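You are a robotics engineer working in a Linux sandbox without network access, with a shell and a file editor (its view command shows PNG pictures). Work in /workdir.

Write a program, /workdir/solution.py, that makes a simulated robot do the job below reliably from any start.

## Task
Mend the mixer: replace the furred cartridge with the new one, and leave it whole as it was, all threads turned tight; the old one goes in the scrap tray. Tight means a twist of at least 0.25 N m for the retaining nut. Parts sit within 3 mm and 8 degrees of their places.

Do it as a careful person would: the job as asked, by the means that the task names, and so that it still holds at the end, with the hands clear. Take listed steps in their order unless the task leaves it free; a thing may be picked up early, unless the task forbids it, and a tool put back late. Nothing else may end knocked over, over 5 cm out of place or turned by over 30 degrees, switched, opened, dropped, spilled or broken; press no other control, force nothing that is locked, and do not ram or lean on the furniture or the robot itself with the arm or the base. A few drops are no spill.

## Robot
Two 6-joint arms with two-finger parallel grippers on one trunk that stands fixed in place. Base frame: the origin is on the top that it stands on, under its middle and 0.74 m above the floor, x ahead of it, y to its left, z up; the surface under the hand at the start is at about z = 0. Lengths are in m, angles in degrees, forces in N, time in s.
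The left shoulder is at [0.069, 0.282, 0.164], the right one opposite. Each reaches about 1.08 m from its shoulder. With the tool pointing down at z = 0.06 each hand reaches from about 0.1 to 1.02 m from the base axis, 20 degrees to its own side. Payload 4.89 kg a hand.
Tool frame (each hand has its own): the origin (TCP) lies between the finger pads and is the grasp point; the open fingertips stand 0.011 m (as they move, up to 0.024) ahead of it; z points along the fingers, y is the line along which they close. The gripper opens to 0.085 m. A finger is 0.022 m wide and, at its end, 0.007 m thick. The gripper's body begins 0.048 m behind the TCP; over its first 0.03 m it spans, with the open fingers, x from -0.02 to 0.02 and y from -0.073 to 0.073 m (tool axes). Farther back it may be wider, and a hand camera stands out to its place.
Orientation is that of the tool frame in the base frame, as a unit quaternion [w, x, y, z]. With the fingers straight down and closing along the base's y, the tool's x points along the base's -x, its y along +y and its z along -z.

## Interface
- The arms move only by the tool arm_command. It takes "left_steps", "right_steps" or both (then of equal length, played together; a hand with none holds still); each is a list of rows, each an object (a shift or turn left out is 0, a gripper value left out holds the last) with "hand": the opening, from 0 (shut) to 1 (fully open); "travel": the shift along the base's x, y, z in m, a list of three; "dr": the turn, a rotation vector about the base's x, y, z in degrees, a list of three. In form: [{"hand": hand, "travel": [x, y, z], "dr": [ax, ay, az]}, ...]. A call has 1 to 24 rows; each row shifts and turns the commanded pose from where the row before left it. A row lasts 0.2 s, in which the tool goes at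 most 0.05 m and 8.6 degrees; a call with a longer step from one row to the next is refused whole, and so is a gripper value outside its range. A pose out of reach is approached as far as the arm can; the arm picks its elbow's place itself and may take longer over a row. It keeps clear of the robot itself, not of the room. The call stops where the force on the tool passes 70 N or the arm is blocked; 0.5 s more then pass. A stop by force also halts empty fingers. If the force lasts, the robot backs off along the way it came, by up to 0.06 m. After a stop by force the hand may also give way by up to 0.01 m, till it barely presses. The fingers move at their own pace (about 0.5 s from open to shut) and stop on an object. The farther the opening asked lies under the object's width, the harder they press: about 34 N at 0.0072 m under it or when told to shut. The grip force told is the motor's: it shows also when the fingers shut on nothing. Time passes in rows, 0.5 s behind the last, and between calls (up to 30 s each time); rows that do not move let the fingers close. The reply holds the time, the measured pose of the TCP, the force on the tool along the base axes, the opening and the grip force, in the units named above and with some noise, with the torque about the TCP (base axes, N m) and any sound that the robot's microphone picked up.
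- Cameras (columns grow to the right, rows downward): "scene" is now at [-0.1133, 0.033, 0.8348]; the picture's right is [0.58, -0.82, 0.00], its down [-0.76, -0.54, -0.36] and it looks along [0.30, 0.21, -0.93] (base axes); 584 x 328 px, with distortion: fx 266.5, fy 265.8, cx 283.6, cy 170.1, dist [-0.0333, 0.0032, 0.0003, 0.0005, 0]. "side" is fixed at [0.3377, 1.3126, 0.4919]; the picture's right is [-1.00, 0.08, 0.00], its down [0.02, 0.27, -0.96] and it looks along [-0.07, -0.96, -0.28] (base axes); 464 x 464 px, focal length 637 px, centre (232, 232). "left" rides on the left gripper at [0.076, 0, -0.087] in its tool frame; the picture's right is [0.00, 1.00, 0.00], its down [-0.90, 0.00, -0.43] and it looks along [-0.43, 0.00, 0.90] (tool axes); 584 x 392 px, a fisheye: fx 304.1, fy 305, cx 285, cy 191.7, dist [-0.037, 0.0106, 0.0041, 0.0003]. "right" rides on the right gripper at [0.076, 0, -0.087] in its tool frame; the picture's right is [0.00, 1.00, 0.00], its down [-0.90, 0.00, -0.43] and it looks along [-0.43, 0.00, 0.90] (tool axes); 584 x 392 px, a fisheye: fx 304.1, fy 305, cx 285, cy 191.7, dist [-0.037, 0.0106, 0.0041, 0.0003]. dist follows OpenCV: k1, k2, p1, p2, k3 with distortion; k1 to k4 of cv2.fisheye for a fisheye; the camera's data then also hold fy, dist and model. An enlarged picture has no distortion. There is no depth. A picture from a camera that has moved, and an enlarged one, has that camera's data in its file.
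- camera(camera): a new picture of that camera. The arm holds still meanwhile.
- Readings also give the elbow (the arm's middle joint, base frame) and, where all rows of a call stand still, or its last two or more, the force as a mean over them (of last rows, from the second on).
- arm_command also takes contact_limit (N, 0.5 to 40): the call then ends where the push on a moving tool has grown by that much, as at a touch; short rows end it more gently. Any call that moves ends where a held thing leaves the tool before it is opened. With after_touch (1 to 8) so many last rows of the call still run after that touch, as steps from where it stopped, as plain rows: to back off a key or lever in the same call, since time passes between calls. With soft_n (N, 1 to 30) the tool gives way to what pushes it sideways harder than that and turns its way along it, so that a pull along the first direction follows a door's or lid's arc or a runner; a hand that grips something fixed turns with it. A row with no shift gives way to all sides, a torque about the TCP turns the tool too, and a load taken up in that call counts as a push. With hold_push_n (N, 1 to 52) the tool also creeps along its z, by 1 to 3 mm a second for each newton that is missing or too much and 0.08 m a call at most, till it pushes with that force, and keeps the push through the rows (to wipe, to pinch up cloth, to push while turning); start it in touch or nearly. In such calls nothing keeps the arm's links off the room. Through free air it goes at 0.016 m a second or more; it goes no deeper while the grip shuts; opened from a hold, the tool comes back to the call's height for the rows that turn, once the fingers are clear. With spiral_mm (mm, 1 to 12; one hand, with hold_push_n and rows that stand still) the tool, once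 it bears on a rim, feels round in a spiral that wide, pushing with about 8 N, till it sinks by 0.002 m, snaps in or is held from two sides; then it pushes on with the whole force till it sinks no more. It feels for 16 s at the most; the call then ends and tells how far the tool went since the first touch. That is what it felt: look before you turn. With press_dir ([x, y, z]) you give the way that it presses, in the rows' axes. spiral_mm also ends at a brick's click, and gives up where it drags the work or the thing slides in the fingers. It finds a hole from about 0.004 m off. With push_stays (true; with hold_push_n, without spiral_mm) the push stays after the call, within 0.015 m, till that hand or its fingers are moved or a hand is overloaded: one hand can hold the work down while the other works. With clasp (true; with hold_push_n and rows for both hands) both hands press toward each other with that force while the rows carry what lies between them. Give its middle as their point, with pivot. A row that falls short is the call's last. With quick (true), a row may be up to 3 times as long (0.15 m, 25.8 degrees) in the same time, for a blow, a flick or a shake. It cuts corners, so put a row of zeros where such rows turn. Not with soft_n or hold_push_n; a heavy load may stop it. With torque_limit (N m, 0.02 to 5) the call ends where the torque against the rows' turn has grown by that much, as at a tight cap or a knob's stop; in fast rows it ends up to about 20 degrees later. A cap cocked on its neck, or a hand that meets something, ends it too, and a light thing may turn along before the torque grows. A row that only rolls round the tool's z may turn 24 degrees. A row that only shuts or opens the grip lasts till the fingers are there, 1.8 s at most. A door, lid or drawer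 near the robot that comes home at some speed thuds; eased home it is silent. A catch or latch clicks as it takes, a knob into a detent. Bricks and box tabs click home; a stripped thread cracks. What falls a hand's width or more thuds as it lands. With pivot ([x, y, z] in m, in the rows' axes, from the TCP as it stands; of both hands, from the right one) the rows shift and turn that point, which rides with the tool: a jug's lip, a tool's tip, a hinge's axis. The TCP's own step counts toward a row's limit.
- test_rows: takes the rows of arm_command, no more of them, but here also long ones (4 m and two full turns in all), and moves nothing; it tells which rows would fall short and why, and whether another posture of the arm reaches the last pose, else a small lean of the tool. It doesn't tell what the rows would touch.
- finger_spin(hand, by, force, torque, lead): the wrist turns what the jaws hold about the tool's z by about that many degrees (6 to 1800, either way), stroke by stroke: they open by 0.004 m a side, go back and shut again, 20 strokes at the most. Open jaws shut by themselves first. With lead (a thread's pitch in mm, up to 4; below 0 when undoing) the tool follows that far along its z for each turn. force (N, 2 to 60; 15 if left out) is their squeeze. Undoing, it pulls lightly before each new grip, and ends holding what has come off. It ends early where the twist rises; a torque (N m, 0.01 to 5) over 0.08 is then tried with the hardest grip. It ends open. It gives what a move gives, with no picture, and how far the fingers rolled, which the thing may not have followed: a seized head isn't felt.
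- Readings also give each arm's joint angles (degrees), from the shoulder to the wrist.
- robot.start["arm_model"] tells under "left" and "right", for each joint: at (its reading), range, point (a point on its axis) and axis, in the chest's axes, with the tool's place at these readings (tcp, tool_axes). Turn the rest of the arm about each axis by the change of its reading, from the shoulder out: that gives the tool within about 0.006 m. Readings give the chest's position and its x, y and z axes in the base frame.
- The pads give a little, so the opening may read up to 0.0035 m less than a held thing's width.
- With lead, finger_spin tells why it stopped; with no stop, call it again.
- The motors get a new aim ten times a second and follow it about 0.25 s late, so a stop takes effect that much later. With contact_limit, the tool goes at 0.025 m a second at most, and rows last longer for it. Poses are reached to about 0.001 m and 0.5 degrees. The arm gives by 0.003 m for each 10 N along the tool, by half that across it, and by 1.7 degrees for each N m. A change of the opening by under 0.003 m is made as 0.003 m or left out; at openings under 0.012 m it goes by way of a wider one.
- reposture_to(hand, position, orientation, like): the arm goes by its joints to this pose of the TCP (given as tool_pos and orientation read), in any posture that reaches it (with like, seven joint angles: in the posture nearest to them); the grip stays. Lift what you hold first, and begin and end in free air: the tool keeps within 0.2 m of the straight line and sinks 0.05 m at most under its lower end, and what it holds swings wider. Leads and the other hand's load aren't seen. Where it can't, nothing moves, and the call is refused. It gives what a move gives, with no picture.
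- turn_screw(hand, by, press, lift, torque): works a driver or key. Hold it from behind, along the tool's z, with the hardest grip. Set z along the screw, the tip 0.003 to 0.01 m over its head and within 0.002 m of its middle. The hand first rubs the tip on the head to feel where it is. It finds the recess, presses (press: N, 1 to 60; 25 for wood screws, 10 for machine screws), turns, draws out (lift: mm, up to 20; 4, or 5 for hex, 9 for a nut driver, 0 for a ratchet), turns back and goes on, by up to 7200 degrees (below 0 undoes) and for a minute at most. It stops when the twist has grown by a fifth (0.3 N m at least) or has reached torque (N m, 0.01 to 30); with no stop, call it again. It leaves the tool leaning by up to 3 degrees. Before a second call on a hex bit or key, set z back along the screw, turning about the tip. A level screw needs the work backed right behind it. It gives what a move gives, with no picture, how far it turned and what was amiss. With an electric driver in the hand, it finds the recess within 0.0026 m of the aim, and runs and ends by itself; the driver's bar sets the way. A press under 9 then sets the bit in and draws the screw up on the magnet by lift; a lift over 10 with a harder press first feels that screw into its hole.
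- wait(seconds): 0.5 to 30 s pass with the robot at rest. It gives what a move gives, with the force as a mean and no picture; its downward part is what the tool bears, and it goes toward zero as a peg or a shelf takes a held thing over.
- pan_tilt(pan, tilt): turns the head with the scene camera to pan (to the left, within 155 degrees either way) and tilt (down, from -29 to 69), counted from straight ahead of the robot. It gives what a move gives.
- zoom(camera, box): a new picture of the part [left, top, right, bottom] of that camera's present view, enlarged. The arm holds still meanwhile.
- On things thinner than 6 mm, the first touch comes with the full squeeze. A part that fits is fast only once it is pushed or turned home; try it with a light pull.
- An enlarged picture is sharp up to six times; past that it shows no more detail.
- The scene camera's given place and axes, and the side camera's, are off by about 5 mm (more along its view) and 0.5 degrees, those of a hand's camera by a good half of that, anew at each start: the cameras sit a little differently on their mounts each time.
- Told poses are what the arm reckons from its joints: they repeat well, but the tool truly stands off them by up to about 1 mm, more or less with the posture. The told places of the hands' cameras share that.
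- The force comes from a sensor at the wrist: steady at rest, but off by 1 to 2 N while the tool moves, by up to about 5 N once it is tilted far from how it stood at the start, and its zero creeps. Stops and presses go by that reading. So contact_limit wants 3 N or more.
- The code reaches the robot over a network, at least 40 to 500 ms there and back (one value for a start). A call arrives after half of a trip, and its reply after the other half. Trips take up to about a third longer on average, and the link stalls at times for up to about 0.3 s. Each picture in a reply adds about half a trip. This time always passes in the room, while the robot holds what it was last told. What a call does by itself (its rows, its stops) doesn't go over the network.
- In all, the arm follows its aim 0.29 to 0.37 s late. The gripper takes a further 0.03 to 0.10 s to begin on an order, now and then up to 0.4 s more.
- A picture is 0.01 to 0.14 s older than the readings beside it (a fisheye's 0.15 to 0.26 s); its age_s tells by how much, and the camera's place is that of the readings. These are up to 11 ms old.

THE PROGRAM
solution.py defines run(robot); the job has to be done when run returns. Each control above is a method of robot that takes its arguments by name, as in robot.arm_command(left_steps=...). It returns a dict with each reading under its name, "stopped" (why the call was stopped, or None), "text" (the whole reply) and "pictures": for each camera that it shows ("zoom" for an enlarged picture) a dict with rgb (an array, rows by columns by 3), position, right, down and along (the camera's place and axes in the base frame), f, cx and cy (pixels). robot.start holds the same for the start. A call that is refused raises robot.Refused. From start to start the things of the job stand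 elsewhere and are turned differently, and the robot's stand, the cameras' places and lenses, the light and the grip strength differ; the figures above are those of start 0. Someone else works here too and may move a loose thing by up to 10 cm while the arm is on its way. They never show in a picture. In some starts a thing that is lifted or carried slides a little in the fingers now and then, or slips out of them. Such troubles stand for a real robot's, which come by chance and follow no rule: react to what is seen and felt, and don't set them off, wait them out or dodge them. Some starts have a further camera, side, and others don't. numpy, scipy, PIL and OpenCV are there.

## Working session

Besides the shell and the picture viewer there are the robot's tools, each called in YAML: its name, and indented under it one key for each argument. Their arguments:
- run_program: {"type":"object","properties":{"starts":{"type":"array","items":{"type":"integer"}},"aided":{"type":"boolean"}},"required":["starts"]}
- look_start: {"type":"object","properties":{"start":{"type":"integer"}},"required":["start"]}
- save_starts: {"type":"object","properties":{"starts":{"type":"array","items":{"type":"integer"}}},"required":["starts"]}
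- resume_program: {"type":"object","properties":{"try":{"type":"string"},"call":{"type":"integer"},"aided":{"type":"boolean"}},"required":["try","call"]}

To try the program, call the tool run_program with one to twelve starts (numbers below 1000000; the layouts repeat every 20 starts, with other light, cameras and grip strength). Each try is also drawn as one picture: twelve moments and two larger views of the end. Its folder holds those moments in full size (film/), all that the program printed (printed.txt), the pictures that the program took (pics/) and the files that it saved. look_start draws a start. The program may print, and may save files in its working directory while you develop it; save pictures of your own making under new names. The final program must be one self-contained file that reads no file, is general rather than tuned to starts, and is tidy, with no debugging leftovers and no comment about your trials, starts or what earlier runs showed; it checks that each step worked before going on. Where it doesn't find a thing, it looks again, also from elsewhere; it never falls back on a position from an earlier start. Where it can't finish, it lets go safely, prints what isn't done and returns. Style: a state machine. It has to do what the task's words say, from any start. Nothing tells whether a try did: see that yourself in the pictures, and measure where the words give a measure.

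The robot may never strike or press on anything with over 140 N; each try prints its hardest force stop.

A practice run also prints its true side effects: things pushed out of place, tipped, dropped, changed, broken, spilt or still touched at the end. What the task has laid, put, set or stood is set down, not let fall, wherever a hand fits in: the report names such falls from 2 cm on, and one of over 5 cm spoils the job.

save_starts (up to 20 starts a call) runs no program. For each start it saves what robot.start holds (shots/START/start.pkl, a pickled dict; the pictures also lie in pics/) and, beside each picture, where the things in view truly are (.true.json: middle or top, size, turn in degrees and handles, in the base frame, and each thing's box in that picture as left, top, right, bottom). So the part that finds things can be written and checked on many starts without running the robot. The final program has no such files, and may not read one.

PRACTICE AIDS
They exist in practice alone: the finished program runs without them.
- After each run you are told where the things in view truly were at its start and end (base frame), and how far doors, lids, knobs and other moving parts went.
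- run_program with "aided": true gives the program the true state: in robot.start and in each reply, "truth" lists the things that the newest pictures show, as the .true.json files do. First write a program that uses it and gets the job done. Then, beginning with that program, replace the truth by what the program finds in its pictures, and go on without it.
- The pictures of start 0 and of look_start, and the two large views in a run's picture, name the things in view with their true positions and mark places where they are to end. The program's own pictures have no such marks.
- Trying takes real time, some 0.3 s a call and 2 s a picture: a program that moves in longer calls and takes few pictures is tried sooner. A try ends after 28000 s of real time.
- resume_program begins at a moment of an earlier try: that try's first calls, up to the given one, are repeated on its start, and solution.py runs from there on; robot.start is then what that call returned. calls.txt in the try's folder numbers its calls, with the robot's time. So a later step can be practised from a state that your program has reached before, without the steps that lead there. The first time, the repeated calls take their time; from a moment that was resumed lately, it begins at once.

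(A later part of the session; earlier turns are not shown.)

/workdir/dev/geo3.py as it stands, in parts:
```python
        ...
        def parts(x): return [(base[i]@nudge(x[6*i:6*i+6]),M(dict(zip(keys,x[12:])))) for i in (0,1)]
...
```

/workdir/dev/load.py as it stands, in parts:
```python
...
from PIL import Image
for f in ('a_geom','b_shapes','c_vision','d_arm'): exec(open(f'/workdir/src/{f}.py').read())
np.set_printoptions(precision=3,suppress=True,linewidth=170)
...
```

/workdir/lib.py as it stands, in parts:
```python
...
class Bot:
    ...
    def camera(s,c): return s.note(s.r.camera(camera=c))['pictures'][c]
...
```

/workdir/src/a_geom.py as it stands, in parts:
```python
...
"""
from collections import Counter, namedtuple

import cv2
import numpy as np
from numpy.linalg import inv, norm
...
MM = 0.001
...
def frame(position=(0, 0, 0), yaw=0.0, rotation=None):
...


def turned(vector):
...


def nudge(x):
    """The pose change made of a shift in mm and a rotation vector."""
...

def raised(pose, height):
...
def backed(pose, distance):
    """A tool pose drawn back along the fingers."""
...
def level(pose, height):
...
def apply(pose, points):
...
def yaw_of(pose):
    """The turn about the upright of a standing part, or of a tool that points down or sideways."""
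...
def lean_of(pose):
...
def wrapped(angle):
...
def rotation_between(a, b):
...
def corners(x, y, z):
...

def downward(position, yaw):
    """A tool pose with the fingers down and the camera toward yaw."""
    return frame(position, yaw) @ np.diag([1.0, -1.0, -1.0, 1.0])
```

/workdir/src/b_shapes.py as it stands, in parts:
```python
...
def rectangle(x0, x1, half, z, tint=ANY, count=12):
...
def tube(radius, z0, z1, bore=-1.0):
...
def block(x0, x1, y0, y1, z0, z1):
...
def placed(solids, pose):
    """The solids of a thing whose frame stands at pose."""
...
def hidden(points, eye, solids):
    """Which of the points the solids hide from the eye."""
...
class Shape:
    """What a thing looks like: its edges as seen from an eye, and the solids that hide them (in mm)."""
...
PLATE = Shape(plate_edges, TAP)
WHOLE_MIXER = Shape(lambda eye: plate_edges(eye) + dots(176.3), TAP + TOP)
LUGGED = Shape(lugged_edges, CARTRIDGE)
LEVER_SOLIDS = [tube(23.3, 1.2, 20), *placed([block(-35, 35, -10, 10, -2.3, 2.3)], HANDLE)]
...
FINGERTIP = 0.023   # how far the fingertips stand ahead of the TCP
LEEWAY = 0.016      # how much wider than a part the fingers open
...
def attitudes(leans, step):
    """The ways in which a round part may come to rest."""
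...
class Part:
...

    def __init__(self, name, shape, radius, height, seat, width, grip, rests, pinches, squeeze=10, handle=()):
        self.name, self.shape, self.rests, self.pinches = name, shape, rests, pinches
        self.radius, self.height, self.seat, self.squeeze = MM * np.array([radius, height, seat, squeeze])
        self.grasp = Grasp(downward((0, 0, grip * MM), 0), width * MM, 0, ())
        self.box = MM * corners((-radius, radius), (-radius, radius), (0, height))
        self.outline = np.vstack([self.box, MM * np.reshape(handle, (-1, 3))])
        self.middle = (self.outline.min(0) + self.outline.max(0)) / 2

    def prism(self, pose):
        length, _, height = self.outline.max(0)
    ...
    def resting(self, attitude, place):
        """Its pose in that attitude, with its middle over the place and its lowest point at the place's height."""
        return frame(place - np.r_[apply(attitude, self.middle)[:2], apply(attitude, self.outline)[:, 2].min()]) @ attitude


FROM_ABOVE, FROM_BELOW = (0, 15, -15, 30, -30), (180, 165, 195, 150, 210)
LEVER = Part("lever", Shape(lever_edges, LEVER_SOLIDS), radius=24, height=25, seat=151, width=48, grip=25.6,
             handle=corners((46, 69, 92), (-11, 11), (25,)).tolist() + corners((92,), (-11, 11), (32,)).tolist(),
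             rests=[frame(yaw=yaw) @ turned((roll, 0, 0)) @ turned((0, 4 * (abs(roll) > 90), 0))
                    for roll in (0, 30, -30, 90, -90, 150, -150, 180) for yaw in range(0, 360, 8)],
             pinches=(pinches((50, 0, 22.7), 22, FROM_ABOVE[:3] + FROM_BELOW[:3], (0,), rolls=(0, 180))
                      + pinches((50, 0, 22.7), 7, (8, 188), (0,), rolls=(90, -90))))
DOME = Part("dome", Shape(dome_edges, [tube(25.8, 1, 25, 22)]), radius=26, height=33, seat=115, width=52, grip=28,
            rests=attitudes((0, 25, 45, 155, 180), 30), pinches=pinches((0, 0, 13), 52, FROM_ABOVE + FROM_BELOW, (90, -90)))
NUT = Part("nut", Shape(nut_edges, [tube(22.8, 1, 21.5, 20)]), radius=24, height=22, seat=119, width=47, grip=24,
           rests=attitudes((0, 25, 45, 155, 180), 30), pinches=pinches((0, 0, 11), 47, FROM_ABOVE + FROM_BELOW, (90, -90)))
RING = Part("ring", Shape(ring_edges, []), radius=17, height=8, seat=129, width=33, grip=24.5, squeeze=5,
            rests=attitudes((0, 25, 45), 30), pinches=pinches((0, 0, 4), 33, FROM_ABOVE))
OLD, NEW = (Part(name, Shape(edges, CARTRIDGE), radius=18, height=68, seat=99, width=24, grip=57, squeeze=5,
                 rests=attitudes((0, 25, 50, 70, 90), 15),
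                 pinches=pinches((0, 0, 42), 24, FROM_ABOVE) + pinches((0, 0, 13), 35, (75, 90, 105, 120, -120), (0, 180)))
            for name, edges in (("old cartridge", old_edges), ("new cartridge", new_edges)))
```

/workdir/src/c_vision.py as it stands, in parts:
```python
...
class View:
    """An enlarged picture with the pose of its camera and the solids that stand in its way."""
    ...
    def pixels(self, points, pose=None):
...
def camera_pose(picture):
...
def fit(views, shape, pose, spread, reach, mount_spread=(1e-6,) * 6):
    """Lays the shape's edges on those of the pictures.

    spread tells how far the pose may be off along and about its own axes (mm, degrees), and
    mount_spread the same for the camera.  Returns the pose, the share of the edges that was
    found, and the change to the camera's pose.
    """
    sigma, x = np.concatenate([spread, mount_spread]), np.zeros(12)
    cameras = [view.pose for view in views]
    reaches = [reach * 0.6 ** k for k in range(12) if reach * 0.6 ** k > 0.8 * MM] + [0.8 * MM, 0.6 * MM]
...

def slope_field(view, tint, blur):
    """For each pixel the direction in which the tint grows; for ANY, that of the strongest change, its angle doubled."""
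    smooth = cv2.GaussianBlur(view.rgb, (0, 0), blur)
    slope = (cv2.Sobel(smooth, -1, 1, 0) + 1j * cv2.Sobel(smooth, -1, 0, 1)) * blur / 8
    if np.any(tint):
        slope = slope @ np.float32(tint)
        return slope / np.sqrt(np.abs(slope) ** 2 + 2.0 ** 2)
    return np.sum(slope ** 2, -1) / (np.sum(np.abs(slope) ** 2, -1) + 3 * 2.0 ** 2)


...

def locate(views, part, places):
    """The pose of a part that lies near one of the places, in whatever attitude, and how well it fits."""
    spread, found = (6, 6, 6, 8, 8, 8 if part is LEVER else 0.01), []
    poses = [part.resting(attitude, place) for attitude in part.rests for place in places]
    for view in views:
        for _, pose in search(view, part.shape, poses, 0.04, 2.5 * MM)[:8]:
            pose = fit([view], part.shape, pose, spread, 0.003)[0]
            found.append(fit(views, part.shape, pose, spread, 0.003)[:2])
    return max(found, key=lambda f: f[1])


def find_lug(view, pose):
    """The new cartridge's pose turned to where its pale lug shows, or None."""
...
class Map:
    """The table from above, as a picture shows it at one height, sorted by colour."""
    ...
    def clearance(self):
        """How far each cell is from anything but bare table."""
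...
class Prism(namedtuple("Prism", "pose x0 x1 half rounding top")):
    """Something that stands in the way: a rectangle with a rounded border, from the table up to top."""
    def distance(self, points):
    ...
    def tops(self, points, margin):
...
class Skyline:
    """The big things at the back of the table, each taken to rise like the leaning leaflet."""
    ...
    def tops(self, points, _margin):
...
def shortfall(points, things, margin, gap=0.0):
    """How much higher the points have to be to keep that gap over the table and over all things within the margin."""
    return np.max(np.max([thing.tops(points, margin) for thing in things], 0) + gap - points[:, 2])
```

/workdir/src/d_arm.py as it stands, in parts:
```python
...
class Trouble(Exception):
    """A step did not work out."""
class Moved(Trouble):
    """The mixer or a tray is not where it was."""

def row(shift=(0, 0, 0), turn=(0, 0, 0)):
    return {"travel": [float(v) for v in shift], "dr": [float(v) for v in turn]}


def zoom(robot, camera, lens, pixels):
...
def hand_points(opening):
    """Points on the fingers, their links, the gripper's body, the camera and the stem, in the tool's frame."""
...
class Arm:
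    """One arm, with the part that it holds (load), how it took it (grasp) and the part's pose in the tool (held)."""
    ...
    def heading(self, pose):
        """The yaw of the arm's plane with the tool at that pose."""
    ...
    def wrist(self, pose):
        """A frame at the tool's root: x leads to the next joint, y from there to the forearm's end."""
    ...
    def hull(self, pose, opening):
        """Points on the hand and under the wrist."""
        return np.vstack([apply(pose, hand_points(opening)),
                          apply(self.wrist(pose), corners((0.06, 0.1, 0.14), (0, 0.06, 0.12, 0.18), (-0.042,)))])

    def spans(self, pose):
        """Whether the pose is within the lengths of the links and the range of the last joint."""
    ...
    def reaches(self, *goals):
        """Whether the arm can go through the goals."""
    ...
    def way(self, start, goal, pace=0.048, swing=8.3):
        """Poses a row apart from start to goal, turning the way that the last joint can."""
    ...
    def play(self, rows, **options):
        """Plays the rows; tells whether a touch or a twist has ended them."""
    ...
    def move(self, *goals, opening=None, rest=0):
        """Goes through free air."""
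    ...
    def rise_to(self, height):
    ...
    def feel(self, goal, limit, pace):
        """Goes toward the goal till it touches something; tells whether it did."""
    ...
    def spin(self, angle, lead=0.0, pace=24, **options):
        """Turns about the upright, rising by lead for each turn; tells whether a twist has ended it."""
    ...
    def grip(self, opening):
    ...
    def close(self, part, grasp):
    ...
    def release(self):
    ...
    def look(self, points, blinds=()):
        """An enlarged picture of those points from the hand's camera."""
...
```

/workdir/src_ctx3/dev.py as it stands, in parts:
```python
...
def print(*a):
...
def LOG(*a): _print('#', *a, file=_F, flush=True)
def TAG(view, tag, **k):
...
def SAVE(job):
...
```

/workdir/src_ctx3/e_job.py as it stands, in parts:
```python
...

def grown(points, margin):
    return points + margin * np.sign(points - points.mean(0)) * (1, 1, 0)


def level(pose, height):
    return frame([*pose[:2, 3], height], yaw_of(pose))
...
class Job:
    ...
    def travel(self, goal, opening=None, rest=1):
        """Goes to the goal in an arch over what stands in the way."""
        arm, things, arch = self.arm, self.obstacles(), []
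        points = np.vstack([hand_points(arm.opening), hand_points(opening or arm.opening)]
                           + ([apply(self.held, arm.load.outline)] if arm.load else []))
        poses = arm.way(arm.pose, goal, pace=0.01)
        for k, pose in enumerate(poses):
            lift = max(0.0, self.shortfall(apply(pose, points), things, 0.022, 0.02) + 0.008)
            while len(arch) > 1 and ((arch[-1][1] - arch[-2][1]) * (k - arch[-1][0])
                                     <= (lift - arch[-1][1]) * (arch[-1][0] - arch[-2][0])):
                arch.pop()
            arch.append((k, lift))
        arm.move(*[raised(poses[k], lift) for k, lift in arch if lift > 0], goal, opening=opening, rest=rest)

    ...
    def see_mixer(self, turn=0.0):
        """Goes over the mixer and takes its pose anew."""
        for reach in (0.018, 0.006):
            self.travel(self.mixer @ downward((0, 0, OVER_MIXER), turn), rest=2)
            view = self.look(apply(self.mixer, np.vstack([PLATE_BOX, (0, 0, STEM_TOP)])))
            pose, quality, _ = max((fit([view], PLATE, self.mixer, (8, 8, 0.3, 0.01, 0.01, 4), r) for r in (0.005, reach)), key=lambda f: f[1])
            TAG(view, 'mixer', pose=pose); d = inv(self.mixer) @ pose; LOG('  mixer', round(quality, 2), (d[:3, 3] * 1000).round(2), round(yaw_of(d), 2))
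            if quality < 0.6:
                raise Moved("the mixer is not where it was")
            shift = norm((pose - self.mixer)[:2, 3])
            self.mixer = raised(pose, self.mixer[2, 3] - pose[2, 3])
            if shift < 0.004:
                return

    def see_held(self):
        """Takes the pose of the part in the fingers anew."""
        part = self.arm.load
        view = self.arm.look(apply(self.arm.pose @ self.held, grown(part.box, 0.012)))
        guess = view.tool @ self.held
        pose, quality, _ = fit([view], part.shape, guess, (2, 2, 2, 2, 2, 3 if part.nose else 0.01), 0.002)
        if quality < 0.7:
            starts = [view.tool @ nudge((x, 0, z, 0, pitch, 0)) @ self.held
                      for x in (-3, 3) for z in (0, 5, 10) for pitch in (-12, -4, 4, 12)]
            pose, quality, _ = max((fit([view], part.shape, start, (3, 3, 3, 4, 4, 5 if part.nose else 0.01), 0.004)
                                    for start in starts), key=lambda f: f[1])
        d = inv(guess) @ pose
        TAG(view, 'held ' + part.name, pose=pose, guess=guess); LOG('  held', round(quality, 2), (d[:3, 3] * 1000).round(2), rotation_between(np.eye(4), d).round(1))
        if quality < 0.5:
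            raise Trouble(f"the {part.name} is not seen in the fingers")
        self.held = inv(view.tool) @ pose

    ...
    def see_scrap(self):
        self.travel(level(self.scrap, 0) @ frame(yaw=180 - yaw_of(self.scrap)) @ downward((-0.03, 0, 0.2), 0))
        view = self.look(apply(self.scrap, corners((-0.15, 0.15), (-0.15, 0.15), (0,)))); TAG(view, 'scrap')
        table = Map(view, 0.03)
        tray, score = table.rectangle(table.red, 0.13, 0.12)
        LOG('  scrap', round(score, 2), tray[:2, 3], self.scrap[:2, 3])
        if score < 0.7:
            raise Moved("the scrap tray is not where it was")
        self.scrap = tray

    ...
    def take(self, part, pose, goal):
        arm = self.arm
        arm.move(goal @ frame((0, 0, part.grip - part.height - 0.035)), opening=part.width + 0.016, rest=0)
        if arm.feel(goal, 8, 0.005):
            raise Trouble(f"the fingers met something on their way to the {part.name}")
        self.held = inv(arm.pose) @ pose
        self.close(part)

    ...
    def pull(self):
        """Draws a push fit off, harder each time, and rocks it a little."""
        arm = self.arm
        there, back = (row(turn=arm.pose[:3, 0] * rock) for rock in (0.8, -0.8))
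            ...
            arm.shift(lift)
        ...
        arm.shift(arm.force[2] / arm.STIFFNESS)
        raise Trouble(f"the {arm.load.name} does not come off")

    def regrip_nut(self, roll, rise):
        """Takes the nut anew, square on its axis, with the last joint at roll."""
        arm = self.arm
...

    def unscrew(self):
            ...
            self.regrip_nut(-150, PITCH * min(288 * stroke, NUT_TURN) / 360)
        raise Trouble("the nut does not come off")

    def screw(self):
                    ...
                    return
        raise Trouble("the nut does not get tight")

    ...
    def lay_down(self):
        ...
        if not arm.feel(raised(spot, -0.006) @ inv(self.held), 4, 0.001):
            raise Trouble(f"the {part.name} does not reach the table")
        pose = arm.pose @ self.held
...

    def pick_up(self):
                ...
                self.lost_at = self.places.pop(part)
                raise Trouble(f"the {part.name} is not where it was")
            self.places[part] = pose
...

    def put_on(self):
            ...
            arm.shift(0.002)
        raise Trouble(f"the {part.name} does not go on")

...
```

View /workdir/start0/pics/000_scene.png

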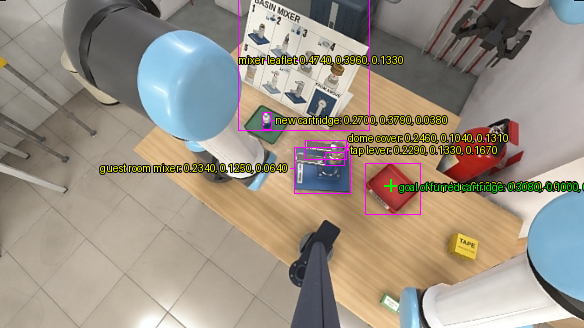

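```bash
cd /workdir && rm -f src/e_job1.py && cat > src/e_bench.py <<'E'
# ----------------------------------------------------------------------------- the table

TRAY_FLOOR, TRAY_RIM, PLATE_TOP, STEM_TOP = 0.004, 0.03, 0.0138, 0.168
PLATE_BOX = corners((-0.08, 0.12), (-0.085, 0.085), (PLATE_TOP,))


class Bench:
    """What is known of the table: the mixer with the parts on it, the trays, and the places of the loose parts."""

    def __init__(self):
        self.mounted, self.places, self.strays = [OLD, RING, NUT, DOME, LEVER], {}, []
        self.mixer = self.scrap = self.spares = self.table = self.skyline = None

    def survey(self, view):
        """Finds the mixer and the trays in a picture from the head; tells whether it did."""
        table = Map(view, 0.012)
        plate, blue = table.rectangle(0.5 * table.blue + 0.5 * (table.seen & ~table.wood), 0.18, 0.15)
        mixer, quality = best(fit([view], PLATE, plate @ frame(yaw=yaw) @ frame((-0.02, 0, 0)), (10, 10, 1, 0.1, 0.1, 5), 0.008)
                              for yaw in (0, 180))
        scrap, red = table.rectangle(table.red, 0.13, 0.12)
        spares, green = table.rectangle(table.green, 0.13, 0.12)
        LOG('survey', np.array([blue, quality, red, green]).round(2), mixer[:2, 3], round(yaw_of(mixer)))  # dev
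        if min(blue, quality, red, green) < 0.5:
            return False
        if self.table is None:
            self.places[NEW] = frame([*spares[:2, 3], TRAY_FLOOR], 180)
        self.table, self.mixer, self.scrap, self.spares = table, level(mixer, 0), scrap, spares
        known = [Prism(pose, -half, half, half, 0, 0).distance(table.points) < 0.03
                 for pose, half in ((plate, 0.09), (scrap, 0.065), (spares, 0.065))]
        self.skyline = Skyline(table, ~table.wood & ~np.any(known, 0) & (table.xy[..., 0] > mixer[0, 3]))
        return True

    def seat(self, part):
        return self.mixer @ frame((0, 0, part.seat))

    def on_seat(self, part, pose):
        x, y, rise = apply(inv(self.seat(part)), pose[:3, 3])
        return np.hypot(x, y) < 0.004 and -0.003 < rise < part.play and lean_of(pose) < 8

    def in_scrap(self, part, pose):
        middle = apply(inv(self.scrap) @ pose, part.middle)
        return np.abs(middle[:2]).max() < 0.048 and middle[2] < 0.045

    def prisms(self):
        things = [Prism(self.mixer, -0.07, 0.11, 0.075, 0, PLATE_TOP),      # plate
                  Prism(self.mixer, -0.029, 0.029, 0.029, 0.006, 0.033),    # bolts
                  Prism(self.mixer, 0, 0.105, 0, 0.018, 0.113),             # spout
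                  Prism(self.mixer, 0, 0, 0, 0.027, 0.115),                 # body
                  Prism(self.mixer, 0, 0, 0, 0.021, 0.127)]                 # neck
        for tray, top in ((self.scrap, TRAY_RIM), (self.spares, 0.012)):
            things += [Prism(tray @ frame(yaw=yaw), 0.058, 0.065, 0.065, 0, top) for yaw in (0, 90, 180, 270)]
        return (things + self.strays + [part.prism(self.seat(part)) for part in self.mounted]
                + [part.prism(pose) for part, pose in self.places.items()])

    def obstacles(self):
        return [] if self.table is None else [self.skyline, *self.prisms()]

    def solids(self):
        """What may hide a part: the mixer, and the other parts on it and around it."""
        poses = {part: self.seat(part) for part in self.mounted} | self.places
        return placed(BODY, self.mixer) + [solid for part, pose in poses.items() for solid in placed(part.shape.solids, pose)]

    def spots(self, part):
        """Places to put the part down, each with its cost: in the scrap tray, or on the bare table beyond the mixer."""
        if part is OLD:
            return [(10 * norm(shift), apply(self.scrap, shift) + (0, 0, TRAY_FLOOR))
                    for shift in corners((-0.02, 0, 0.02), (-0.02, 0, 0.02), (0,))]
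        points, room, sky = (a[::4, ::4] for a in (self.table.points * (1, 1, 0), self.table.clearance(), self.skyline.room))
        for thing in self.prisms():
            room = np.minimum(room, thing.distance(points) + (0.01 if thing.top < 0.015 else -0.015))
        room = room - norm(part.outline[:, :2] - part.middle[:2], axis=1).max()
        cost = (norm(points - self.mixer[:3, 3], axis=-1) - 6 * np.minimum(room, 0.035)
                + 4 * np.maximum(0.11 - sky, 0) + 2 * np.maximum(-0.1 - points[..., 1], 0))
        free = (room > 0.005) & (points[..., 0] > self.mixer[0, 3] + 0.03) & (points[..., 1] < 0.25)
        return list(zip(cost[free], points[free]))


E
cat > src/f_job.py <<'E'
# ----------------------------------------------------------------------------- the job

OVER_MIXER = 0.235          # the height from which the hand looks at the mixer
STANDOFF = 0.065            # how far back from a grasp it looks at a part
PITCH, NUT_TURN = 0.0015, 1090
TIGHT = 0.4                 # N m
ATTEMPTS = 6                # troubles with one part before the job is given up
AWAY, NEAR = 140, 10        # bearings of the left hand from its shoulder
MEETING = frame((0.40, 0.15, 0.42), 70) @ turned((0, 90, 0))    # where a part changes hands


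class Job:
    """The state machine.  The right hand does the work; the left helps to turn a fallen part upright."""

    def __init__(self, robot):
        self.robot, self.left, self.right, self.bench = robot, Arm(robot, "left"), Arm(robot, "right"), Bench()
        self.steps = ([(part, "off") for part in (LEVER, DOME, NUT, RING, OLD)]
                      + [(part, "on") for part in (NEW, RING, NUT, DOME, LEVER)])
        self.parked = self.surveyed = self.calibrated = False
        self.troubles, self.pan, self.nut_open, self.lost_at, self.found = Counter(), 0, 0, None, None

    @property
    def part(self):
        return self.steps[0][0] if self.steps else OLD

    @property
    def dismantling(self):
        return self.steps[0][1] == "off"

    # ---- ways

    def travel(self, arm, goal, opening=None, rest=0):
        """Goes to the goal in an arch over what stands in the way."""
        things, arch = self.bench.obstacles(), []
        poses = arm.way(arm.pose, goal, pace=0.01)
        for k, pose in enumerate(poses):
            points = np.vstack([arm.hull(pose, arm.opening), arm.hull(pose, opening or arm.opening)])
            lift = max(0.0, shortfall(points, things, 0.022, 0.012))
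            while len(arch) > 1 and ((arch[-1][1] - arch[-2][1]) * (k - arch[-1][0])
                                     <= (lift - arch[-1][1]) * (arch[-1][0] - arch[-2][0])):
                arch.pop()
            arch.append((k, lift))
        arm.move(*[raised(poses[k], lift) for k, lift in arch if lift > 0], goal, opening=opening, rest=rest)

    def swing_left(self, bearing):
        """Brings the left hand round its shoulder, high above the table."""
        left = self.left
        x, y = left.pose[:2, 3] - left.base
        poses = [downward([*left.base + 0.5 * frame(yaw=yaw)[:2, 0], 0.45], 0)
                 for yaw in np.linspace(np.degrees(np.arctan2(y, x)), bearing, 6)]
        poses = [downward(pose[:3, 3], left.heading(pose) + 180) for pose in poses]
        self.travel(left, poses[0])
        left.move(*poses[1:])

    def choose(self, arm, options, purpose):
        """The cheapest of these options that leaves the hand room and is in reach."""
        things = self.bench.obstacles()
        options = sorted((option for option in options if option.pose[2, 2] < -0.75), key=lambda option: option.cost)
        roomy = (option for margin in (0.008, 0.004, 0.001) for option in options
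                 if arm.spans(option.pose) and shortfall(arm.hull(option.pose, option.opening), things, margin) < 0)
        for option in islice(roomy, 25):
            if arm.reaches(backed(option.pose, STANDOFF), option.pose):
                return option
            LOG('  unreachable', option.pose[:3, 3], round(yaw_of(option.pose)))  # dev
        raise Trouble(f"the hand finds no way to {purpose}")

    def choose_grasp(self, part, pose, grasps):
        options = []
        for grasp in grasps:
            turns = range(-180, 180, 15) if part is not LEVER else (0, 15, -15, 30, -30, 180) if grasp is part.grasp else (0,)
            for turn in turns:
                goal = pose @ frame(yaw=turn) @ grasp.pose
                awkward = abs(turn) / 400 if grasp is part.grasp else 2 + goal[2, 2] + abs(wrapped(yaw_of(goal) - 180)) / 900
                options.append(Option(grasp.cost + awkward, goal, grasp.width + LEEWAY, grasp))
        return self.choose(self.right, options, f"take the {part.name}")

    def choose_spot(self, arm):
        """The pose in which to put down what the arm holds."""
        part, options = arm.load, []
        for attitude in attitudes((0, 90, -90) if part is OLD else (0,), 360):
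            for yaw in range(0, 360, 45):
                goal = part.resting(frame(yaw=yaw) @ attitude, (0, 0, 0.005)) @ inv(arm.held)
                options += [Option(cost + abs(wrapped(yaw_of(goal) - 180)) / 400, frame(place) @ goal, arm.opening + LEEWAY, None)
                            for cost, place in self.bench.spots(part)]
        return raised(self.choose(arm, options, f"put the {part.name} down").pose @ arm.held, -0.005)

    # ---- looks

    def overview(self):
        """A picture of the whole table from the head."""
        self.travel(self.right, downward((0.45, 0, 0.42), 180))
        self.robot.pan_tilt(pan=self.pan, tilt=62)
        lens = self.robot.camera(camera="scene")["pictures"]["scene"]
        table = View(lens, camera_pose(lens)).pixels(corners((0.05, 0.75), (-0.44, 0.58), (0,)))
        picture = zoom(self.robot, "scene", lens, table)
        return View(picture, camera_pose(picture))

    def see_mixer(self, turn=0.0):
        """Goes over the mixer and takes its pose anew."""
        arm, bench = self.right, self.bench
        for reach in (0.018, 0.006):
            self.travel(arm, bench.mixer @ downward((0, 0, OVER_MIXER), turn), rest=2)
            load = placed([tube(arm.load.radius + 0.002, -0.002, arm.load.height)], arm.pose @ arm.held) if arm.load else []
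            view = arm.look(apply(bench.mixer, np.vstack([PLATE_BOX, (0, 0, STEM_TOP)])), load)
            pose, quality = best(fit([view], PLATE, bench.mixer, (8, 8, 0.3, 0.01, 0.01, 4), far) for far in (0.005, reach))
            TAG(view, 'mixer', pose=pose); d = inv(bench.mixer) @ pose; LOG('  mixer', round(quality, 2), (d[:3, 3] * 1000).round(2), round(yaw_of(d), 2))  # dev
            if quality < 0.6:
                break
            shift = norm((pose - bench.mixer)[:2, 3])
            bench.mixer = raised(pose, bench.mixer[2, 3] - pose[2, 3])
            if shift < 0.004:
                return
        raise Moved("the mixer is not where it was")

    def see_seated(self, part):
        """How far the topmost part of the mixer stands over its seat."""
        self.see_mixer()
        seat = self.bench.seat(part)
        self.bench.mounted.remove(part)
        view = self.right.look(apply(seat, grown(part.box, 0.012)), self.bench.solids())
        pose, quality = best(fit([view], part.shape, raised(seat, rise), (0.3, 0.3, 3, 0.5, 0.5, part.swivel), 0.003)
                             for rise in (0, part.play))
        TAG(view, 'seated ' + part.name, pose=pose, seat=seat); d = inv(seat) @ pose; LOG('  seated', round(quality, 2), (d[:3, 3] * 1000).round(2), rotation_between(np.eye(4), d).round(1))  # dev
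        if quality < 0.4:
            raise Trouble(f"the {part.name} is not seen on the mixer")
        self.bench.mounted.append(part)
        return pose[2, 3] - seat[2, 3]

    def see_held(self):
        """Takes the pose of the part in the right hand anew; tells whether it could."""
        arm = self.right
        part = arm.load
        shape = LUGGED if part is NEW and arm.grasp is NEW.grasp else part.shape
        view = arm.look(apply(arm.pose @ arm.held, grown(part.box, 0.012)))
        tool = view.pose @ inv(arm.mount)
        pose, quality, _ = fit([view], shape, tool @ arm.held, (2, 2, 2, 2, 2, part.swivel), 0.002)
        if quality < 0.7:
            starts = [tool @ nudge((x, 0, z, 0, pitch, 0)) @ arm.held for x in (-3, 3) for z in (0, 5, 10) for pitch in (-12, -4, 4, 12)]
            pose, quality = best(fit([view], shape, start, (3, 3, 3, 4, 4, part.swivel), 0.004) for start in [pose, *starts])
        TAG(view, 'held ' + part.name, pose=pose, guess=tool @ arm.held); d = inv(tool @ arm.held) @ pose; LOG('  held', round(quality, 2), (d[:3, 3] * 1000).round(2), rotation_between(np.eye(4), d).round(1))  # dev
        if quality > 0.5:
            arm.held = inv(tool) @ pose
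        return quality > 0.5

    def look_down_on(self, part, pose, margin):
        """A picture of a standing part from where the hand would set out to take it."""
        arm = self.right
        goal = self.choose_grasp(part, pose, [part.grasp, *part.pinches]).pose
        self.bench.places[part] = pose
        self.travel(arm, backed(goal, STANDOFF), arm.STROKE, rest=2)
        del self.bench.places[part]
        return arm.look(apply(pose, grown(part.outline, margin + 0.01)))

    def see_standing(self, part, pose):
        """The pose of a loose part that was left at about that pose."""
        half = 0.06 if part is NEW else 0.02
        view = self.look_down_on(part, pose, half)
        turns = range(0, 360, 10) if part is LEVER else (0, 30, 60) if part.swivel > 1 else (0,)
        pose, quality = find(view, part.shape, [pose @ frame(yaw=turn) for turn in turns], half, (2, 2, 0.01, 0.01, 0.01, 2 * part.swivel))
        TAG(view, 'loose ' + part.name, pose=pose); LOG('  loose', round(quality, 2), (pose[:3, 3] * 1000).round(1), round(yaw_of(pose), 1))  # dev
        if quality < 0.55:
            raise Trouble(f"the {part.name} is not where it was")
        return pose

    def see_lug(self, pose):
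        """The pose of the standing new cartridge, turned to its lug."""
        spread = (2, 2, 0.01, 0.01, 0.01, 6)
        for turn in (0, 120, -120):
            view = self.look_down_on(NEW, frame(pose[:3, 3], yaw_of(self.right.pose) + turn), 0.015)
            lugged = find_lug(view, fit([view], NEW.shape, pose, spread, 0.003)[0])
            TAG(view, 'lug', pose=lugged)  # dev
            if lugged is not None:
                lugged, quality, _ = fit([view], LUGGED, lugged, spread, 0.0015)
                LOG('  lug', round(quality, 2), (lugged[:3, 3] * 1000).round(1), round(yaw_of(lugged), 1))  # dev
                if quality > 0.6:
                    return lugged
        raise Trouble("the lug of the new cartridge does not show")

    def see_lost(self, part, place, floors):
        """The pose of a part near that place, from two sides, or None."""
        arm, solids, views = self.right, self.bench.solids(), []
        middle = np.r_[place, floors[0] + 0.015]
        poses = [(back + abs(pitch) / 300 + abs(yaw - 180) / 3000, frame(middle, yaw) @ turned((0, pitch, 0)) @ downward((0, 0, back), 0))
                 for yaw in range(0, 360, 30) for pitch in (0, 20, -20) for back in (0.1, 0.14, 0.2)]
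        for _ in range(2):
            eyes = [view.pose[:3, 3] - middle for view in views]
            options = []
            for cost, pose in poses:
                eye = (pose @ arm.mount)[:3, 3]
                if all(np.dot(eye - middle, other) < 0.87 * norm(eye - middle) * norm(other) for other in eyes):
                    blind = hidden(middle + corners((-0.02, 0.02), (-0.02, 0.02), (0,)), eye, solids).mean()
                    options.append(Option(cost + blind, pose, arm.STROKE, None))
            self.travel(arm, self.choose(arm, options, "look there").pose, arm.STROKE, rest=2)
            reach = (-0.05 - part.extent, 0.05 + part.extent)
            views.append(arm.look(middle + corners(reach, reach, (0, 0.02)), solids))
            TAG(views[-1], 'lost ' + part.name, place=place, floors=floors)  # dev
        pose, quality = locate(views, part, [np.r_[place, floor] for floor in floors])
        LOG('  lost', place, floors, round(quality, 2), (apply(pose, part.middle) * 1000).round(1), 'lean', round(lean_of(pose)), 'yaw', round(yaw_of(pose)))  # dev
        others = [apply(at, other.middle) for other, at in self.bench.places.items()]
        apart = all(norm(apply(pose, part.middle) - other) > 0.02 for other in others)
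        return pose if quality > 0.6 and apart and apply(pose, part.middle)[2] > floors[0] else None

    def see_scrap(self):
        """Goes over the scrap tray and takes its pose anew."""
        arm, bench = self.right, self.bench
        self.travel(arm, downward(bench.scrap[:3, 3] + (0.03, 0, 0.2), 180), rest=2)
        view = arm.look(apply(bench.scrap, corners((-0.15, 0.15), (-0.15, 0.15), (0,))))
        TAG(view, 'scrap')  # dev
        table = Map(view, TRAY_RIM)
        tray, score = table.rectangle(table.red, 0.13, 0.12)
        LOG('  scrap', round(score, 2), tray[:2, 3], bench.scrap[:2, 3])  # dev
        if score < 0.6:
            raise Moved("the scrap tray is not where it was")
        bench.scrap = tray

    # ---- handwork

    def take(self, arm, part, grasp, goal):
        self.travel(arm, backed(goal, 0.045), grasp.width + LEEWAY)
        if arm.feel(goal, 8, 0.005) and norm((arm.pose - goal)[:3, 3]) > 0.003:
            arm.move(backed(goal, 0.045))
            raise Trouble(f"the fingers met something on their way to the {part.name}")
        arm.close(part, grasp)

    def lift(self, height):
        """Lifts the held part with care; lets it go if it is caught."""
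        arm = self.right
        if arm.feel(raised(arm.pose, height), 8, 0.002):
            arm.shift(min(arm.push, 0) / arm.STIFFNESS)
            arm.release()
            raise Trouble(f"the {self.part.name} is stuck")

    def pull(self):
        """Draws a push fit off, harder each time, and rocks it a little."""
        arm, start = self.right, self.right.height
        there, back = (row(turn=arm.pose[:3, 0] * rock) for rock in (0.8, -0.8))
        for lift in (0.003, 0.0015, 0.001, 0.001, 0.001, 0.001, 0.001, 0.001):
            arm.shift(lift)
            LOG('  pull', arm.push, round((arm.height - start) * 1000, 1), arm.sounds[-1:])  # dev
            if arm.push < -20:
                arm.play([there, {}, back, back, {}, there, {}, {}])
                LOG('  rock', arm.push, round((arm.height - start) * 1000, 1), arm.sounds[-1:])  # dev
            if arm.push > -4 and arm.height > start + 0.0015:
                return
        arm.shift(arm.push / arm.STIFFNESS)
        raise Trouble(f"the {arm.load.name} does not come off")

    def press_home(self, part):
        """Presses a push fit down with the fingertips till it snaps."""
        arm = self.right
        top = self.bench.seat(part) @ downward((0, 0, part.height + FINGERTIP), 0)
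        self.travel(arm, raised(top, 0.012), 0.031 if part is DOME else 0.013)
        arm.sounds.clear()
        if not arm.feel(raised(top, -0.008), 5, 0.002):
            raise Trouble(f"the fingers do not meet the {part.name}")
        LOG('  touch', round((arm.height - top[2, 3]) * 1000, 1), arm.push)  # dev
        for _ in range(10):
            arm.shift(-0.003)
            if arm.push > 48 or any("snap" in sound for sound in arm.sounds):
                break
        LOG('  pressed', arm.sounds, arm.push, round((arm.height - top[2, 3]) * 1000, 1))  # dev
        arm.shift(0.004 + max(arm.push, 0) / arm.STIFFNESS)

    def take_nut(self, roll):
        """Takes the nut anew, square on its axis, with the last joint at roll."""
        arm, again = self.right, self.right.load is NUT
        if again:
            arm.release()
        arm.spin(roll - arm.roll(arm.pose))
        rise = PITCH * np.clip(self.nut_open, 0, NUT_TURN) / 360
        goal = self.bench.seat(NUT) @ frame((0, 0, rise), yaw_of(arm.pose) - yaw_of(self.bench.mixer)) @ NUT.grasp.pose
        if again:
            arm.move(goal, rest=1)
            arm.close(NUT, NUT.grasp)
        else:
            self.take(arm, NUT, NUT.grasp, goal)

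    def turn_nut(self, angle, pace=24, **options):
        """Turns the held nut along its thread; tells whether it has got stiff."""
        arm, start = self.right, self.right.roll(self.right.pose)
        stiff = arm.spin(angle, PITCH, pace, **options)
        self.nut_open += arm.roll(arm.pose) - start
        return stiff

    def unscrew(self):
        arm = self.right
        self.take_nut(-150)
        for stroke in range(8):
            if self.nut_open > NUT_TURN - 200:
                arm.shift(0.0025)
                if arm.push > -4:
                    return
                arm.shift(-0.0025)
            if stroke:
                self.take_nut(-150)
            else:
                self.turn_nut(24, 8)
            self.turn_nut(138 - arm.roll(arm.pose))
        raise Trouble("the nut does not come off")

    def screw(self):
        arm = self.right
        for _ in range(7):
            self.take_nut(138)
            brisk = np.clip(self.nut_open - 60, 0, 288)
            stiff = brisk > 0 and self.turn_nut(-brisk, torque_limit=0.25)
            if not stiff and brisk < 280:
                stiff = self.turn_nut(brisk - 288, 6, torque_limit=0.2)
            LOG('  screwed', round(self.nut_open), stiff, arm.twist, arm.push)  # dev
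            for _ in range(12 * stiff):
                arm.play([row(turn=(0, 0, -2)), {}, {}])
                if abs(arm.twist) > TIGHT:
                    LOG('  tight', arm.twist)  # dev
                    return arm.release()
        raise Trouble("the nut does not get tight")

    # ---- states: each returns the next

    def resume(self):
        """Goes on from where things are."""
        bench, right, part = self.bench, self.right, self.part
        LOG('==', part.name, self.steps[0][1] if self.steps else 'end', right.reading['time'], 'call', self.robot.n); SAVE(self)  # dev
        if right.load in bench.mounted:
            right.release()
        if self.left.load:
            return self.lay_down
        if not self.parked:
            return self.park
        if not self.surveyed:
            return self.survey
        if not self.calibrated:
            return self.calibrate
        if not self.steps:
            return self.finish
        if right.load:
            return self.lay_down if part is OLD or right.held[2, 2] < -0.8 else self.hand_over
        if part in bench.mounted:
            return self.unfasten if self.dismantling else self.fasten
        if part not in bench.places:
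            return self.search
        if not self.dismantling or part is OLD and not bench.in_scrap(OLD, bench.places[OLD]):
            return self.pick_up
        self.steps.pop(0)
        return self.resume

    def park(self):
        self.left.move(backed(self.left.pose, 0.04))
        self.swing_left(AWAY)
        self.parked = True
        return self.resume

    def survey(self):
        for self.pan in (0, 12, -12):
            view = self.overview()
            TAG(view, 'survey')  # dev
            if self.bench.survey(view):
                self.surveyed = True
                return self.resume
        raise Trouble("the mixer and its trays are not all seen")

    def calibrate(self):
        """Finds how the right hand's camera sits on its mount, from three looks at the mixer."""
        arm, bench, views = self.right, self.bench, []
        self.travel(arm, bench.mixer @ downward((0, 0, 0.25), 0), rest=2)
        roll = arm.roll(arm.pose)
        for turn in (0, 72, -144) if abs(roll) < 95 else -np.sign(roll) * np.array([0, 72, 72]):
            if turn:
                arm.spin(turn)
                arm.play([{}])
            views.append(arm.look(apply(bench.mixer, np.vstack([PLATE_BOX, corners((-0.03, 0.03), (-0.03, 0.03), (0.18,))]))))
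            TAG(views[-1], 'cal')  # dev
        mixer, quality, change = fit(views, WHOLE_MIXER, bench.mixer, (15, 15, 0.1, 0.15, 0.15, 3), 0.018, (3, 3, 5, 0.4, 0.4, 0.4))
        LOG('cal', round(quality, 2), (change[:3, 3] * 1000).round(1), rotation_between(np.eye(4), change).round(2), mixer[:3, 3], round(yaw_of(mixer), 1))  # dev
        arm.spin(roll - arm.roll(arm.pose))
        if quality < 0.7:
            raise Moved("the mixer is not where it was")
        bench.mixer, arm.mount, self.calibrated = mixer, arm.mount @ change, True
        return self.resume

    def unfasten(self):
        arm, part = self.right, self.part
        self.see_seated(part)
        if part is NUT:
            self.unscrew()
        else:
            self.take(arm, part, part.grasp, self.bench.seat(part) @ part.grasp.pose)
        if part in (LEVER, DOME):
            self.pull()
        self.lift(0.012)
        self.bench.mounted.remove(part)
        arm.rise_to(STEM_TOP + 0.008 + part.grasp.pose[2, 3])
        if part is NUT:
            arm.spin(30 - arm.roll(arm.pose))
        return self.lay_down

    def lay_down(self):
        arm = self.left if self.left.load else self.right
        part = arm.load
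        if part is OLD:
            self.see_scrap()
        spot = self.choose_spot(arm)
        self.travel(arm, raised(spot, 0.035) @ inv(arm.held), rest=1)
        if arm is self.right:
            self.see_held()
        if arm.feel(raised(spot, 0.008) @ inv(arm.held), 4, 0.005):
            self.bench.strays.append(Prism(level(spot, 0), 0, 0, 0, 0.03, 0.04))
            raise Trouble(f"something lies where the {part.name} was to go")
        if not arm.feel(raised(spot, -0.012) @ inv(arm.held), 4, 0.001):
            raise Trouble(f"the {part.name} does not reach the table")
        pose = arm.pose @ arm.held
        LOG('  laid', spot[:3, 3].round(3), ((pose - spot)[:3, 3] * 1000).round(1), round(yaw_of(arm.pose)))  # dev
        arm.release()
        self.bench.places[part] = frame([*pose[:2, 3], spot[2, 3]], rotation=spot[:3, :3])
        arm.move(backed(arm.pose, 0.045))
        return self.resume

    def pick_up(self):
        arm, part = self.right, self.part
        pose = self.see_standing(part, self.bench.places.pop(part))
        if part is NEW:
            pose = self.see_lug(pose)
        choice = self.choose_grasp(part, pose, [part.grasp, *part.pinches])
        self.take(arm, part, choice.grasp, choice.pose)
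        fit_to_mount = choice.grasp is part.grasp and not self.dismantling
        if fit_to_mount and part in (NEW, LEVER):
            arm.held = inv(choice.pose) @ pose
        self.lift(0.012)
        return self.put_on if fit_to_mount else self.resume

    def put_on(self):
        arm, part = self.right, self.part
        self.see_mixer(yaw_of(arm.pose) - yaw_of(arm.pose @ arm.held))
        if not self.see_held():
            raise Trouble(f"the {part.name} is not seen in the fingers")
        goal = self.bench.seat(part) @ inv(arm.held)
        arm.move(raised(goal, (0.131 if part is NEW else STEM_TOP + 0.004) - part.seat), rest=1)
        for limit in (6, 8, 10, 12):
            arm.feel(raised(goal, -0.004), limit, 0.0025)
            LOG('  seat', ((arm.pose - goal)[:3, 3] * 1000).round(1), arm.push)  # dev
            if arm.height - goal[2, 3] < part.play:
                arm.release()
                self.bench.mounted.append(part)
                arm.rise_to(OVER_MIXER)
                if part is NUT:
                    self.nut_open = NUT_TURN
                return self.fasten
            arm.shift(0.002)
        self.lift(0.02)
        raise Trouble(f"the {part.name} does not go on")

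    def fasten(self):
        arm, part = self.right, self.part
        if part in (NUT, DOME, LEVER):
            self.see_seated(part)
        if part in (DOME, LEVER):
            self.press_home(part)
        if part is NUT:
            self.screw()
            arm.rise_to(OVER_MIXER)
            arm.spin(arm.roll(self.bench.mixer @ NUT.grasp.pose) - arm.roll(arm.pose))
        return self.inspect

    def inspect(self):
        part = self.part
        self.right.grip(self.right.STROKE)
        if self.see_seated(part) > 0.002:
            self.steps.insert(0, (part, "off"))
            raise Trouble(f"the {part.name} does not sit home")
        self.steps.pop(0)
        return self.resume

    def search(self):
        """Looks for a part that has slipped or been moved: where the table has changed, on the mixer, and all around."""
        bench, part = self.bench, self.part
        view = self.overview()
        TAG(view, 'scene ' + part.name)  # dev
        changes = Map(view, 0.012).changes(bench.table, bench.solids())
        likely = ([(place, (0.002, PLATE_TOP)) for place in changes]
                  + [(bench.mixer[:2, 3], (part.seat, part.seat + 0.012, part.seat + 0.025))])
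        around = [(self.lost_at + shift[:2], (0.002, PLATE_TOP)) for shift in corners((0, 0.07, -0.07), (0, 0.07, -0.07), (0,))]
        LOG('  changes', np.round(changes, 3).tolist(), 'lost at', self.lost_at)  # dev
        for place, floors in sorted(likely, key=lambda spot: norm(spot[0] - self.lost_at)) + around:
            with suppress(Cramped):
                self.found = self.see_lost(part, place, floors)
                if self.found is not None:
                    return self.sort_out
        raise Trouble(f"the {part.name} is not to be found")

    def sort_out(self):
        """Deals with the found part by how it lies."""
        bench, part, pose = self.bench, self.part, self.found
        if bench.on_seat(part, pose) and (self.dismantling or part is not NEW):
            bench.mounted.append(part)
        elif part is OLD and bench.in_scrap(part, pose):
            bench.places[part] = pose
        elif lean_of(pose) < 8 and pose[2, 3] < PLATE_TOP + 0.004 and self.troubles[part] < 2:
            bench.places[part] = level(pose, min((0, TRAY_FLOOR, PLATE_TOP), key=lambda floor: abs(floor - pose[2, 3])))
        else:
            choice = self.choose_grasp(part, pose, part.pinches)
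            LOG('  pinch', choice.grasp.pose[:3, 3], choice.grasp.pose[:3, 2], 'tool', choice.pose[:3, 2], round(yaw_of(choice.pose)))  # dev
            self.take(self.right, part, choice.grasp, choice.pose)
            self.lift(0.04)
        return self.resume

    def hand_over(self):
        """The left hand takes from its top a part that the right holds from below or from the side."""
        left, right, part = self.left, self.right, self.part
        options = []
        for roll in range(0, 360, 30):
            for turn in right.grasp.turns:
                pose = MEETING @ frame(yaw=roll)
                give, take = pose @ inv(right.held), pose @ frame(yaw=turn) @ part.grasp.pose
                if right.spans(give) and left.spans(take) and give[2, 2] < 0.3:
                    cameras = norm((give @ right.mount - take @ left.mount)[:3, 3])
                    options.append(((abs(right.roll(give)) + abs(left.roll(take))) / 400 + give[2, 2] - 5 * cameras, give, turn))
        if not options:
            raise Trouble(f"the hands find no way to turn the {part.name} over")
        _, give, turn = min(options, key=lambda option: option[0])
        LOG('  give', give[:3, 2], round(right.roll(give)), turn)  # dev
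        self.travel(right, downward(MEETING[:3, 3] - (0, 0.1, 0), 180))
        right.move(give, rest=2)
        self.see_held()
        self.parked = False
        self.swing_left(NEAR)
        take = right.pose @ right.held @ frame(yaw=turn) @ part.grasp.pose
        left.move(backed(take, 0.12))
        self.take(left, part, part.grasp, take)
        right.release()
        right.move(backed(right.pose, 0.08), downward((0.40, -0.22, 0.55), 180))
        left.move(downward(MEETING[:3, 3], 180))
        return self.lay_down

    def finish(self):
        """Makes sure that the old cartridge is still in the scrap tray, and takes the hand away."""
        bench = self.bench
        self.see_scrap()
        pose = bench.places[OLD]
        view = self.right.look(apply(pose, grown(OLD.box, 0.04)))
        pose, quality = find(view, OLD.shape, [pose], 0.03, (3, 3, 3, 4, 4, 10))
        TAG(view, 'finish', pose=pose); LOG('  finish', round(quality, 2), (pose[:3, 3] * 1000).round(1))  # dev
        if quality < 0.45 or not bench.in_scrap(OLD, pose):
            del bench.places[OLD]
            self.steps.append((OLD, "off"))
            raise Trouble("the old cartridge is not seen in the scrap tray")
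        self.right.rise_to(0.3)
        print("The mixer is mended.")

    def give_up(self):
        """Puts down what is held, takes the hands away and tells what is left to do."""
        for arm in (self.left, self.right):
            with suppress(Trouble, self.robot.Refused):
                if arm.load and arm.load not in self.bench.mounted:
                    self.lay_down()
            with suppress(Trouble, self.robot.Refused):
                if arm.load:
                    arm.feel(raised(arm.pose, -arm.height), 4, 0.004)
                    arm.release()
                arm.rise_to(OVER_MIXER)
        left = [f"take the {part.name} off" if way == "off" else f"put the {part.name} on" for part, way in self.steps]
        print("Not done:", ", ".join(left) or "the last look into the scrap tray")

    def run(self):
        state = self.resume
        while state:
            try:
                state = state()
            except (Trouble, self.robot.Refused) as trouble:
                print(f"Trouble: {trouble}")
                self.troubles[self.part] += 1
                self.surveyed &= not isinstance(trouble, Moved)
                if state != self.search:
                    self.lost_at = (self.right if self.parked else self.left).pose[:2, 3]
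                state = self.resume if self.troubles[self.part] < ATTEMPTS else self.give_up
        LOG('end', self.right.reading['time'])  # dev


def run(robot):
    Job(robot).run()
E
rm src/e_job.py
python3 - <<'E'
import re
def sub(f,a,b,n=1):
    s=open(f).read(); assert s.count(a)>=1,(f,a); open(f,'w').write(s.replace(a,b) if n==0 else s.replace(a,b,n))
A,B,C,D,F=[f'/workdir/src/{x}.py' for x in ('a_geom','b_shapes','c_vision','d_arm','f_job')]
sub(A,"from collections import Counter, namedtuple\n","from collections import Counter, namedtuple\nfrom contextlib import suppress\nfrom itertools import islice\n")
sub(A,"def downward(","def grown(points, margin):\n    return points + margin * np.sign(points - points.mean(0)) * (1, 1, 0)\n\n\ndef downward(")
sub(B,"LUGGED = Shape(","BODY = Shape(None, [tube(26, 14, 114), tube(20.5, 100, 126, 18), block(0, 120, -16, 16, 74, 110)]).solids\nLUGGED = Shape(")
sub(B,"squeeze=10, handle=()):","squeeze=10, play=3, swivel=0.01, handle=()):")
sub(B,"        self.radius, self.height, self.seat, self.squeeze = MM * np.array([radius, height, seat, squeeze])\n","        self.radius, self.height, self.seat, self.squeeze, self.play = MM * np.array([radius, height, seat, squeeze, play])\n        self.swivel = swivel\n")
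sub(B,"        self.middle = (self.outline.min(0) + self.outline.max(0)) / 2\n","        self.middle = (self.outline.min(0) + self.outline.max(0)) / 2\n        self.extent = np.ptp(self.outline, axis=0).max() / 2\n")
sub(B,"seat=151, width=48, grip=25.6,","seat=151, width=48, grip=25.6, swivel=3,")
sub(B,"seat=119, width=47, grip=24,","seat=119, width=47, grip=24, play=6.5,")
sub(B,"grip=57, squeeze=5,","grip=57, squeeze=5, swivel=3,")
sub(B,"        return frame(place - np.r_[","        return frame(np.array(place) - np.r_[")
sub(C,"def slope_field(","def best(fits):\n    \"\"\"The pose and the quality of the best of these fits.\"\"\"\n    return max(fits, key=lambda found: found[1])[:2]\n\n\ndef slope_field(")
sub(C,"def locate(","def find(view, shape, poses, half, spread):\n    \"\"\"The pose of a thing that stands like one of the poses, shifted by up to half, and how well it fits.\"\"\"\n    return best(fit([view], shape, pose, spread, 0.002) for _, pose in search(view, shape, poses, half)[:4])\n\n\ndef locate(")
sub(C,"            found.append(fit(views, part.shape, pose, spread, 0.003)[:2])\n    return max(found, key=lambda f: f[1])","            found.append(fit(views, part.shape, pose, spread, 0.003))\n    return best(found)")
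sub(C,"np.max([thing.tops(points, margin) for thing in things], 0)","np.max([np.zeros(len(points))] + [thing.tops(points, margin) for thing in things], 0)")
sub(D,"def row(","class Cramped(Trouble):\n    \"\"\"The hand has no room or reach for it.\"\"\"\n\n\n# A pose that the tool might take, with how awkward that is, the opening there and the grasp if it is one.\nOption = namedtuple(\"Option\", \"cost pose opening grasp\")\n\n\ndef row(")
sub(D,'''        """Points on the hand and under the wrist."""
        return np.vstack([apply(pose, hand_points(opening)),
''','''        """Points on the hand, on its load and under the wrist."""
        load = apply(self.held, self.load.outline) if self.load else np.empty((0, 3))
        return np.vstack([apply(pose, hand_points(opening)), apply(pose, load),
''')
sub(F,'raise Trouble(f"the hand finds no way','raise Cramped(f"the hand finds no way')
E
cat > b.sh <<'E'
#!/bin/sh
cd /workdir/src; cat a_geom.py b_shapes.py c_vision.py d_arm.py e_bench.py f_job.py dev.py > ../solution.py; cd /tmp; python3 -m pyflakes /workdir/solution.py 2>/dev/null; python3 -m py_compile /workdir/solution.py
E
cat > x.sh <<'E'
#!/bin/sh
# experiment: stdin defines run(robot)
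cd /workdir/src; cat > /tmp/exp.py; cat a_geom.py b_shapes.py c_vision.py d_arm.py e_bench.py f_job.py /tmp/exp.py dev.py > ../solution.py; python3 -m py_compile /workdir/solution.py
E
cat > final.sh <<'E'
#!/bin/sh
# the deliverable: no dev lines
cd /workdir/src; cat a_geom.py b_shapes.py c_vision.py d_arm.py e_bench.py f_job.py | grep -v '# dev$' > ../solution.py; python3 -m py_compile /workdir/solution.py
E
chmod +x final.sh; python3 --version; python3 -c "import pyflakes" 
```

```text
Python 3.13.15Traceback (most recent call last):
  File "<string>", line 1, in <module>
    import pyflakes
ModuleNotFoundError: No module named 'pyflakes'
```

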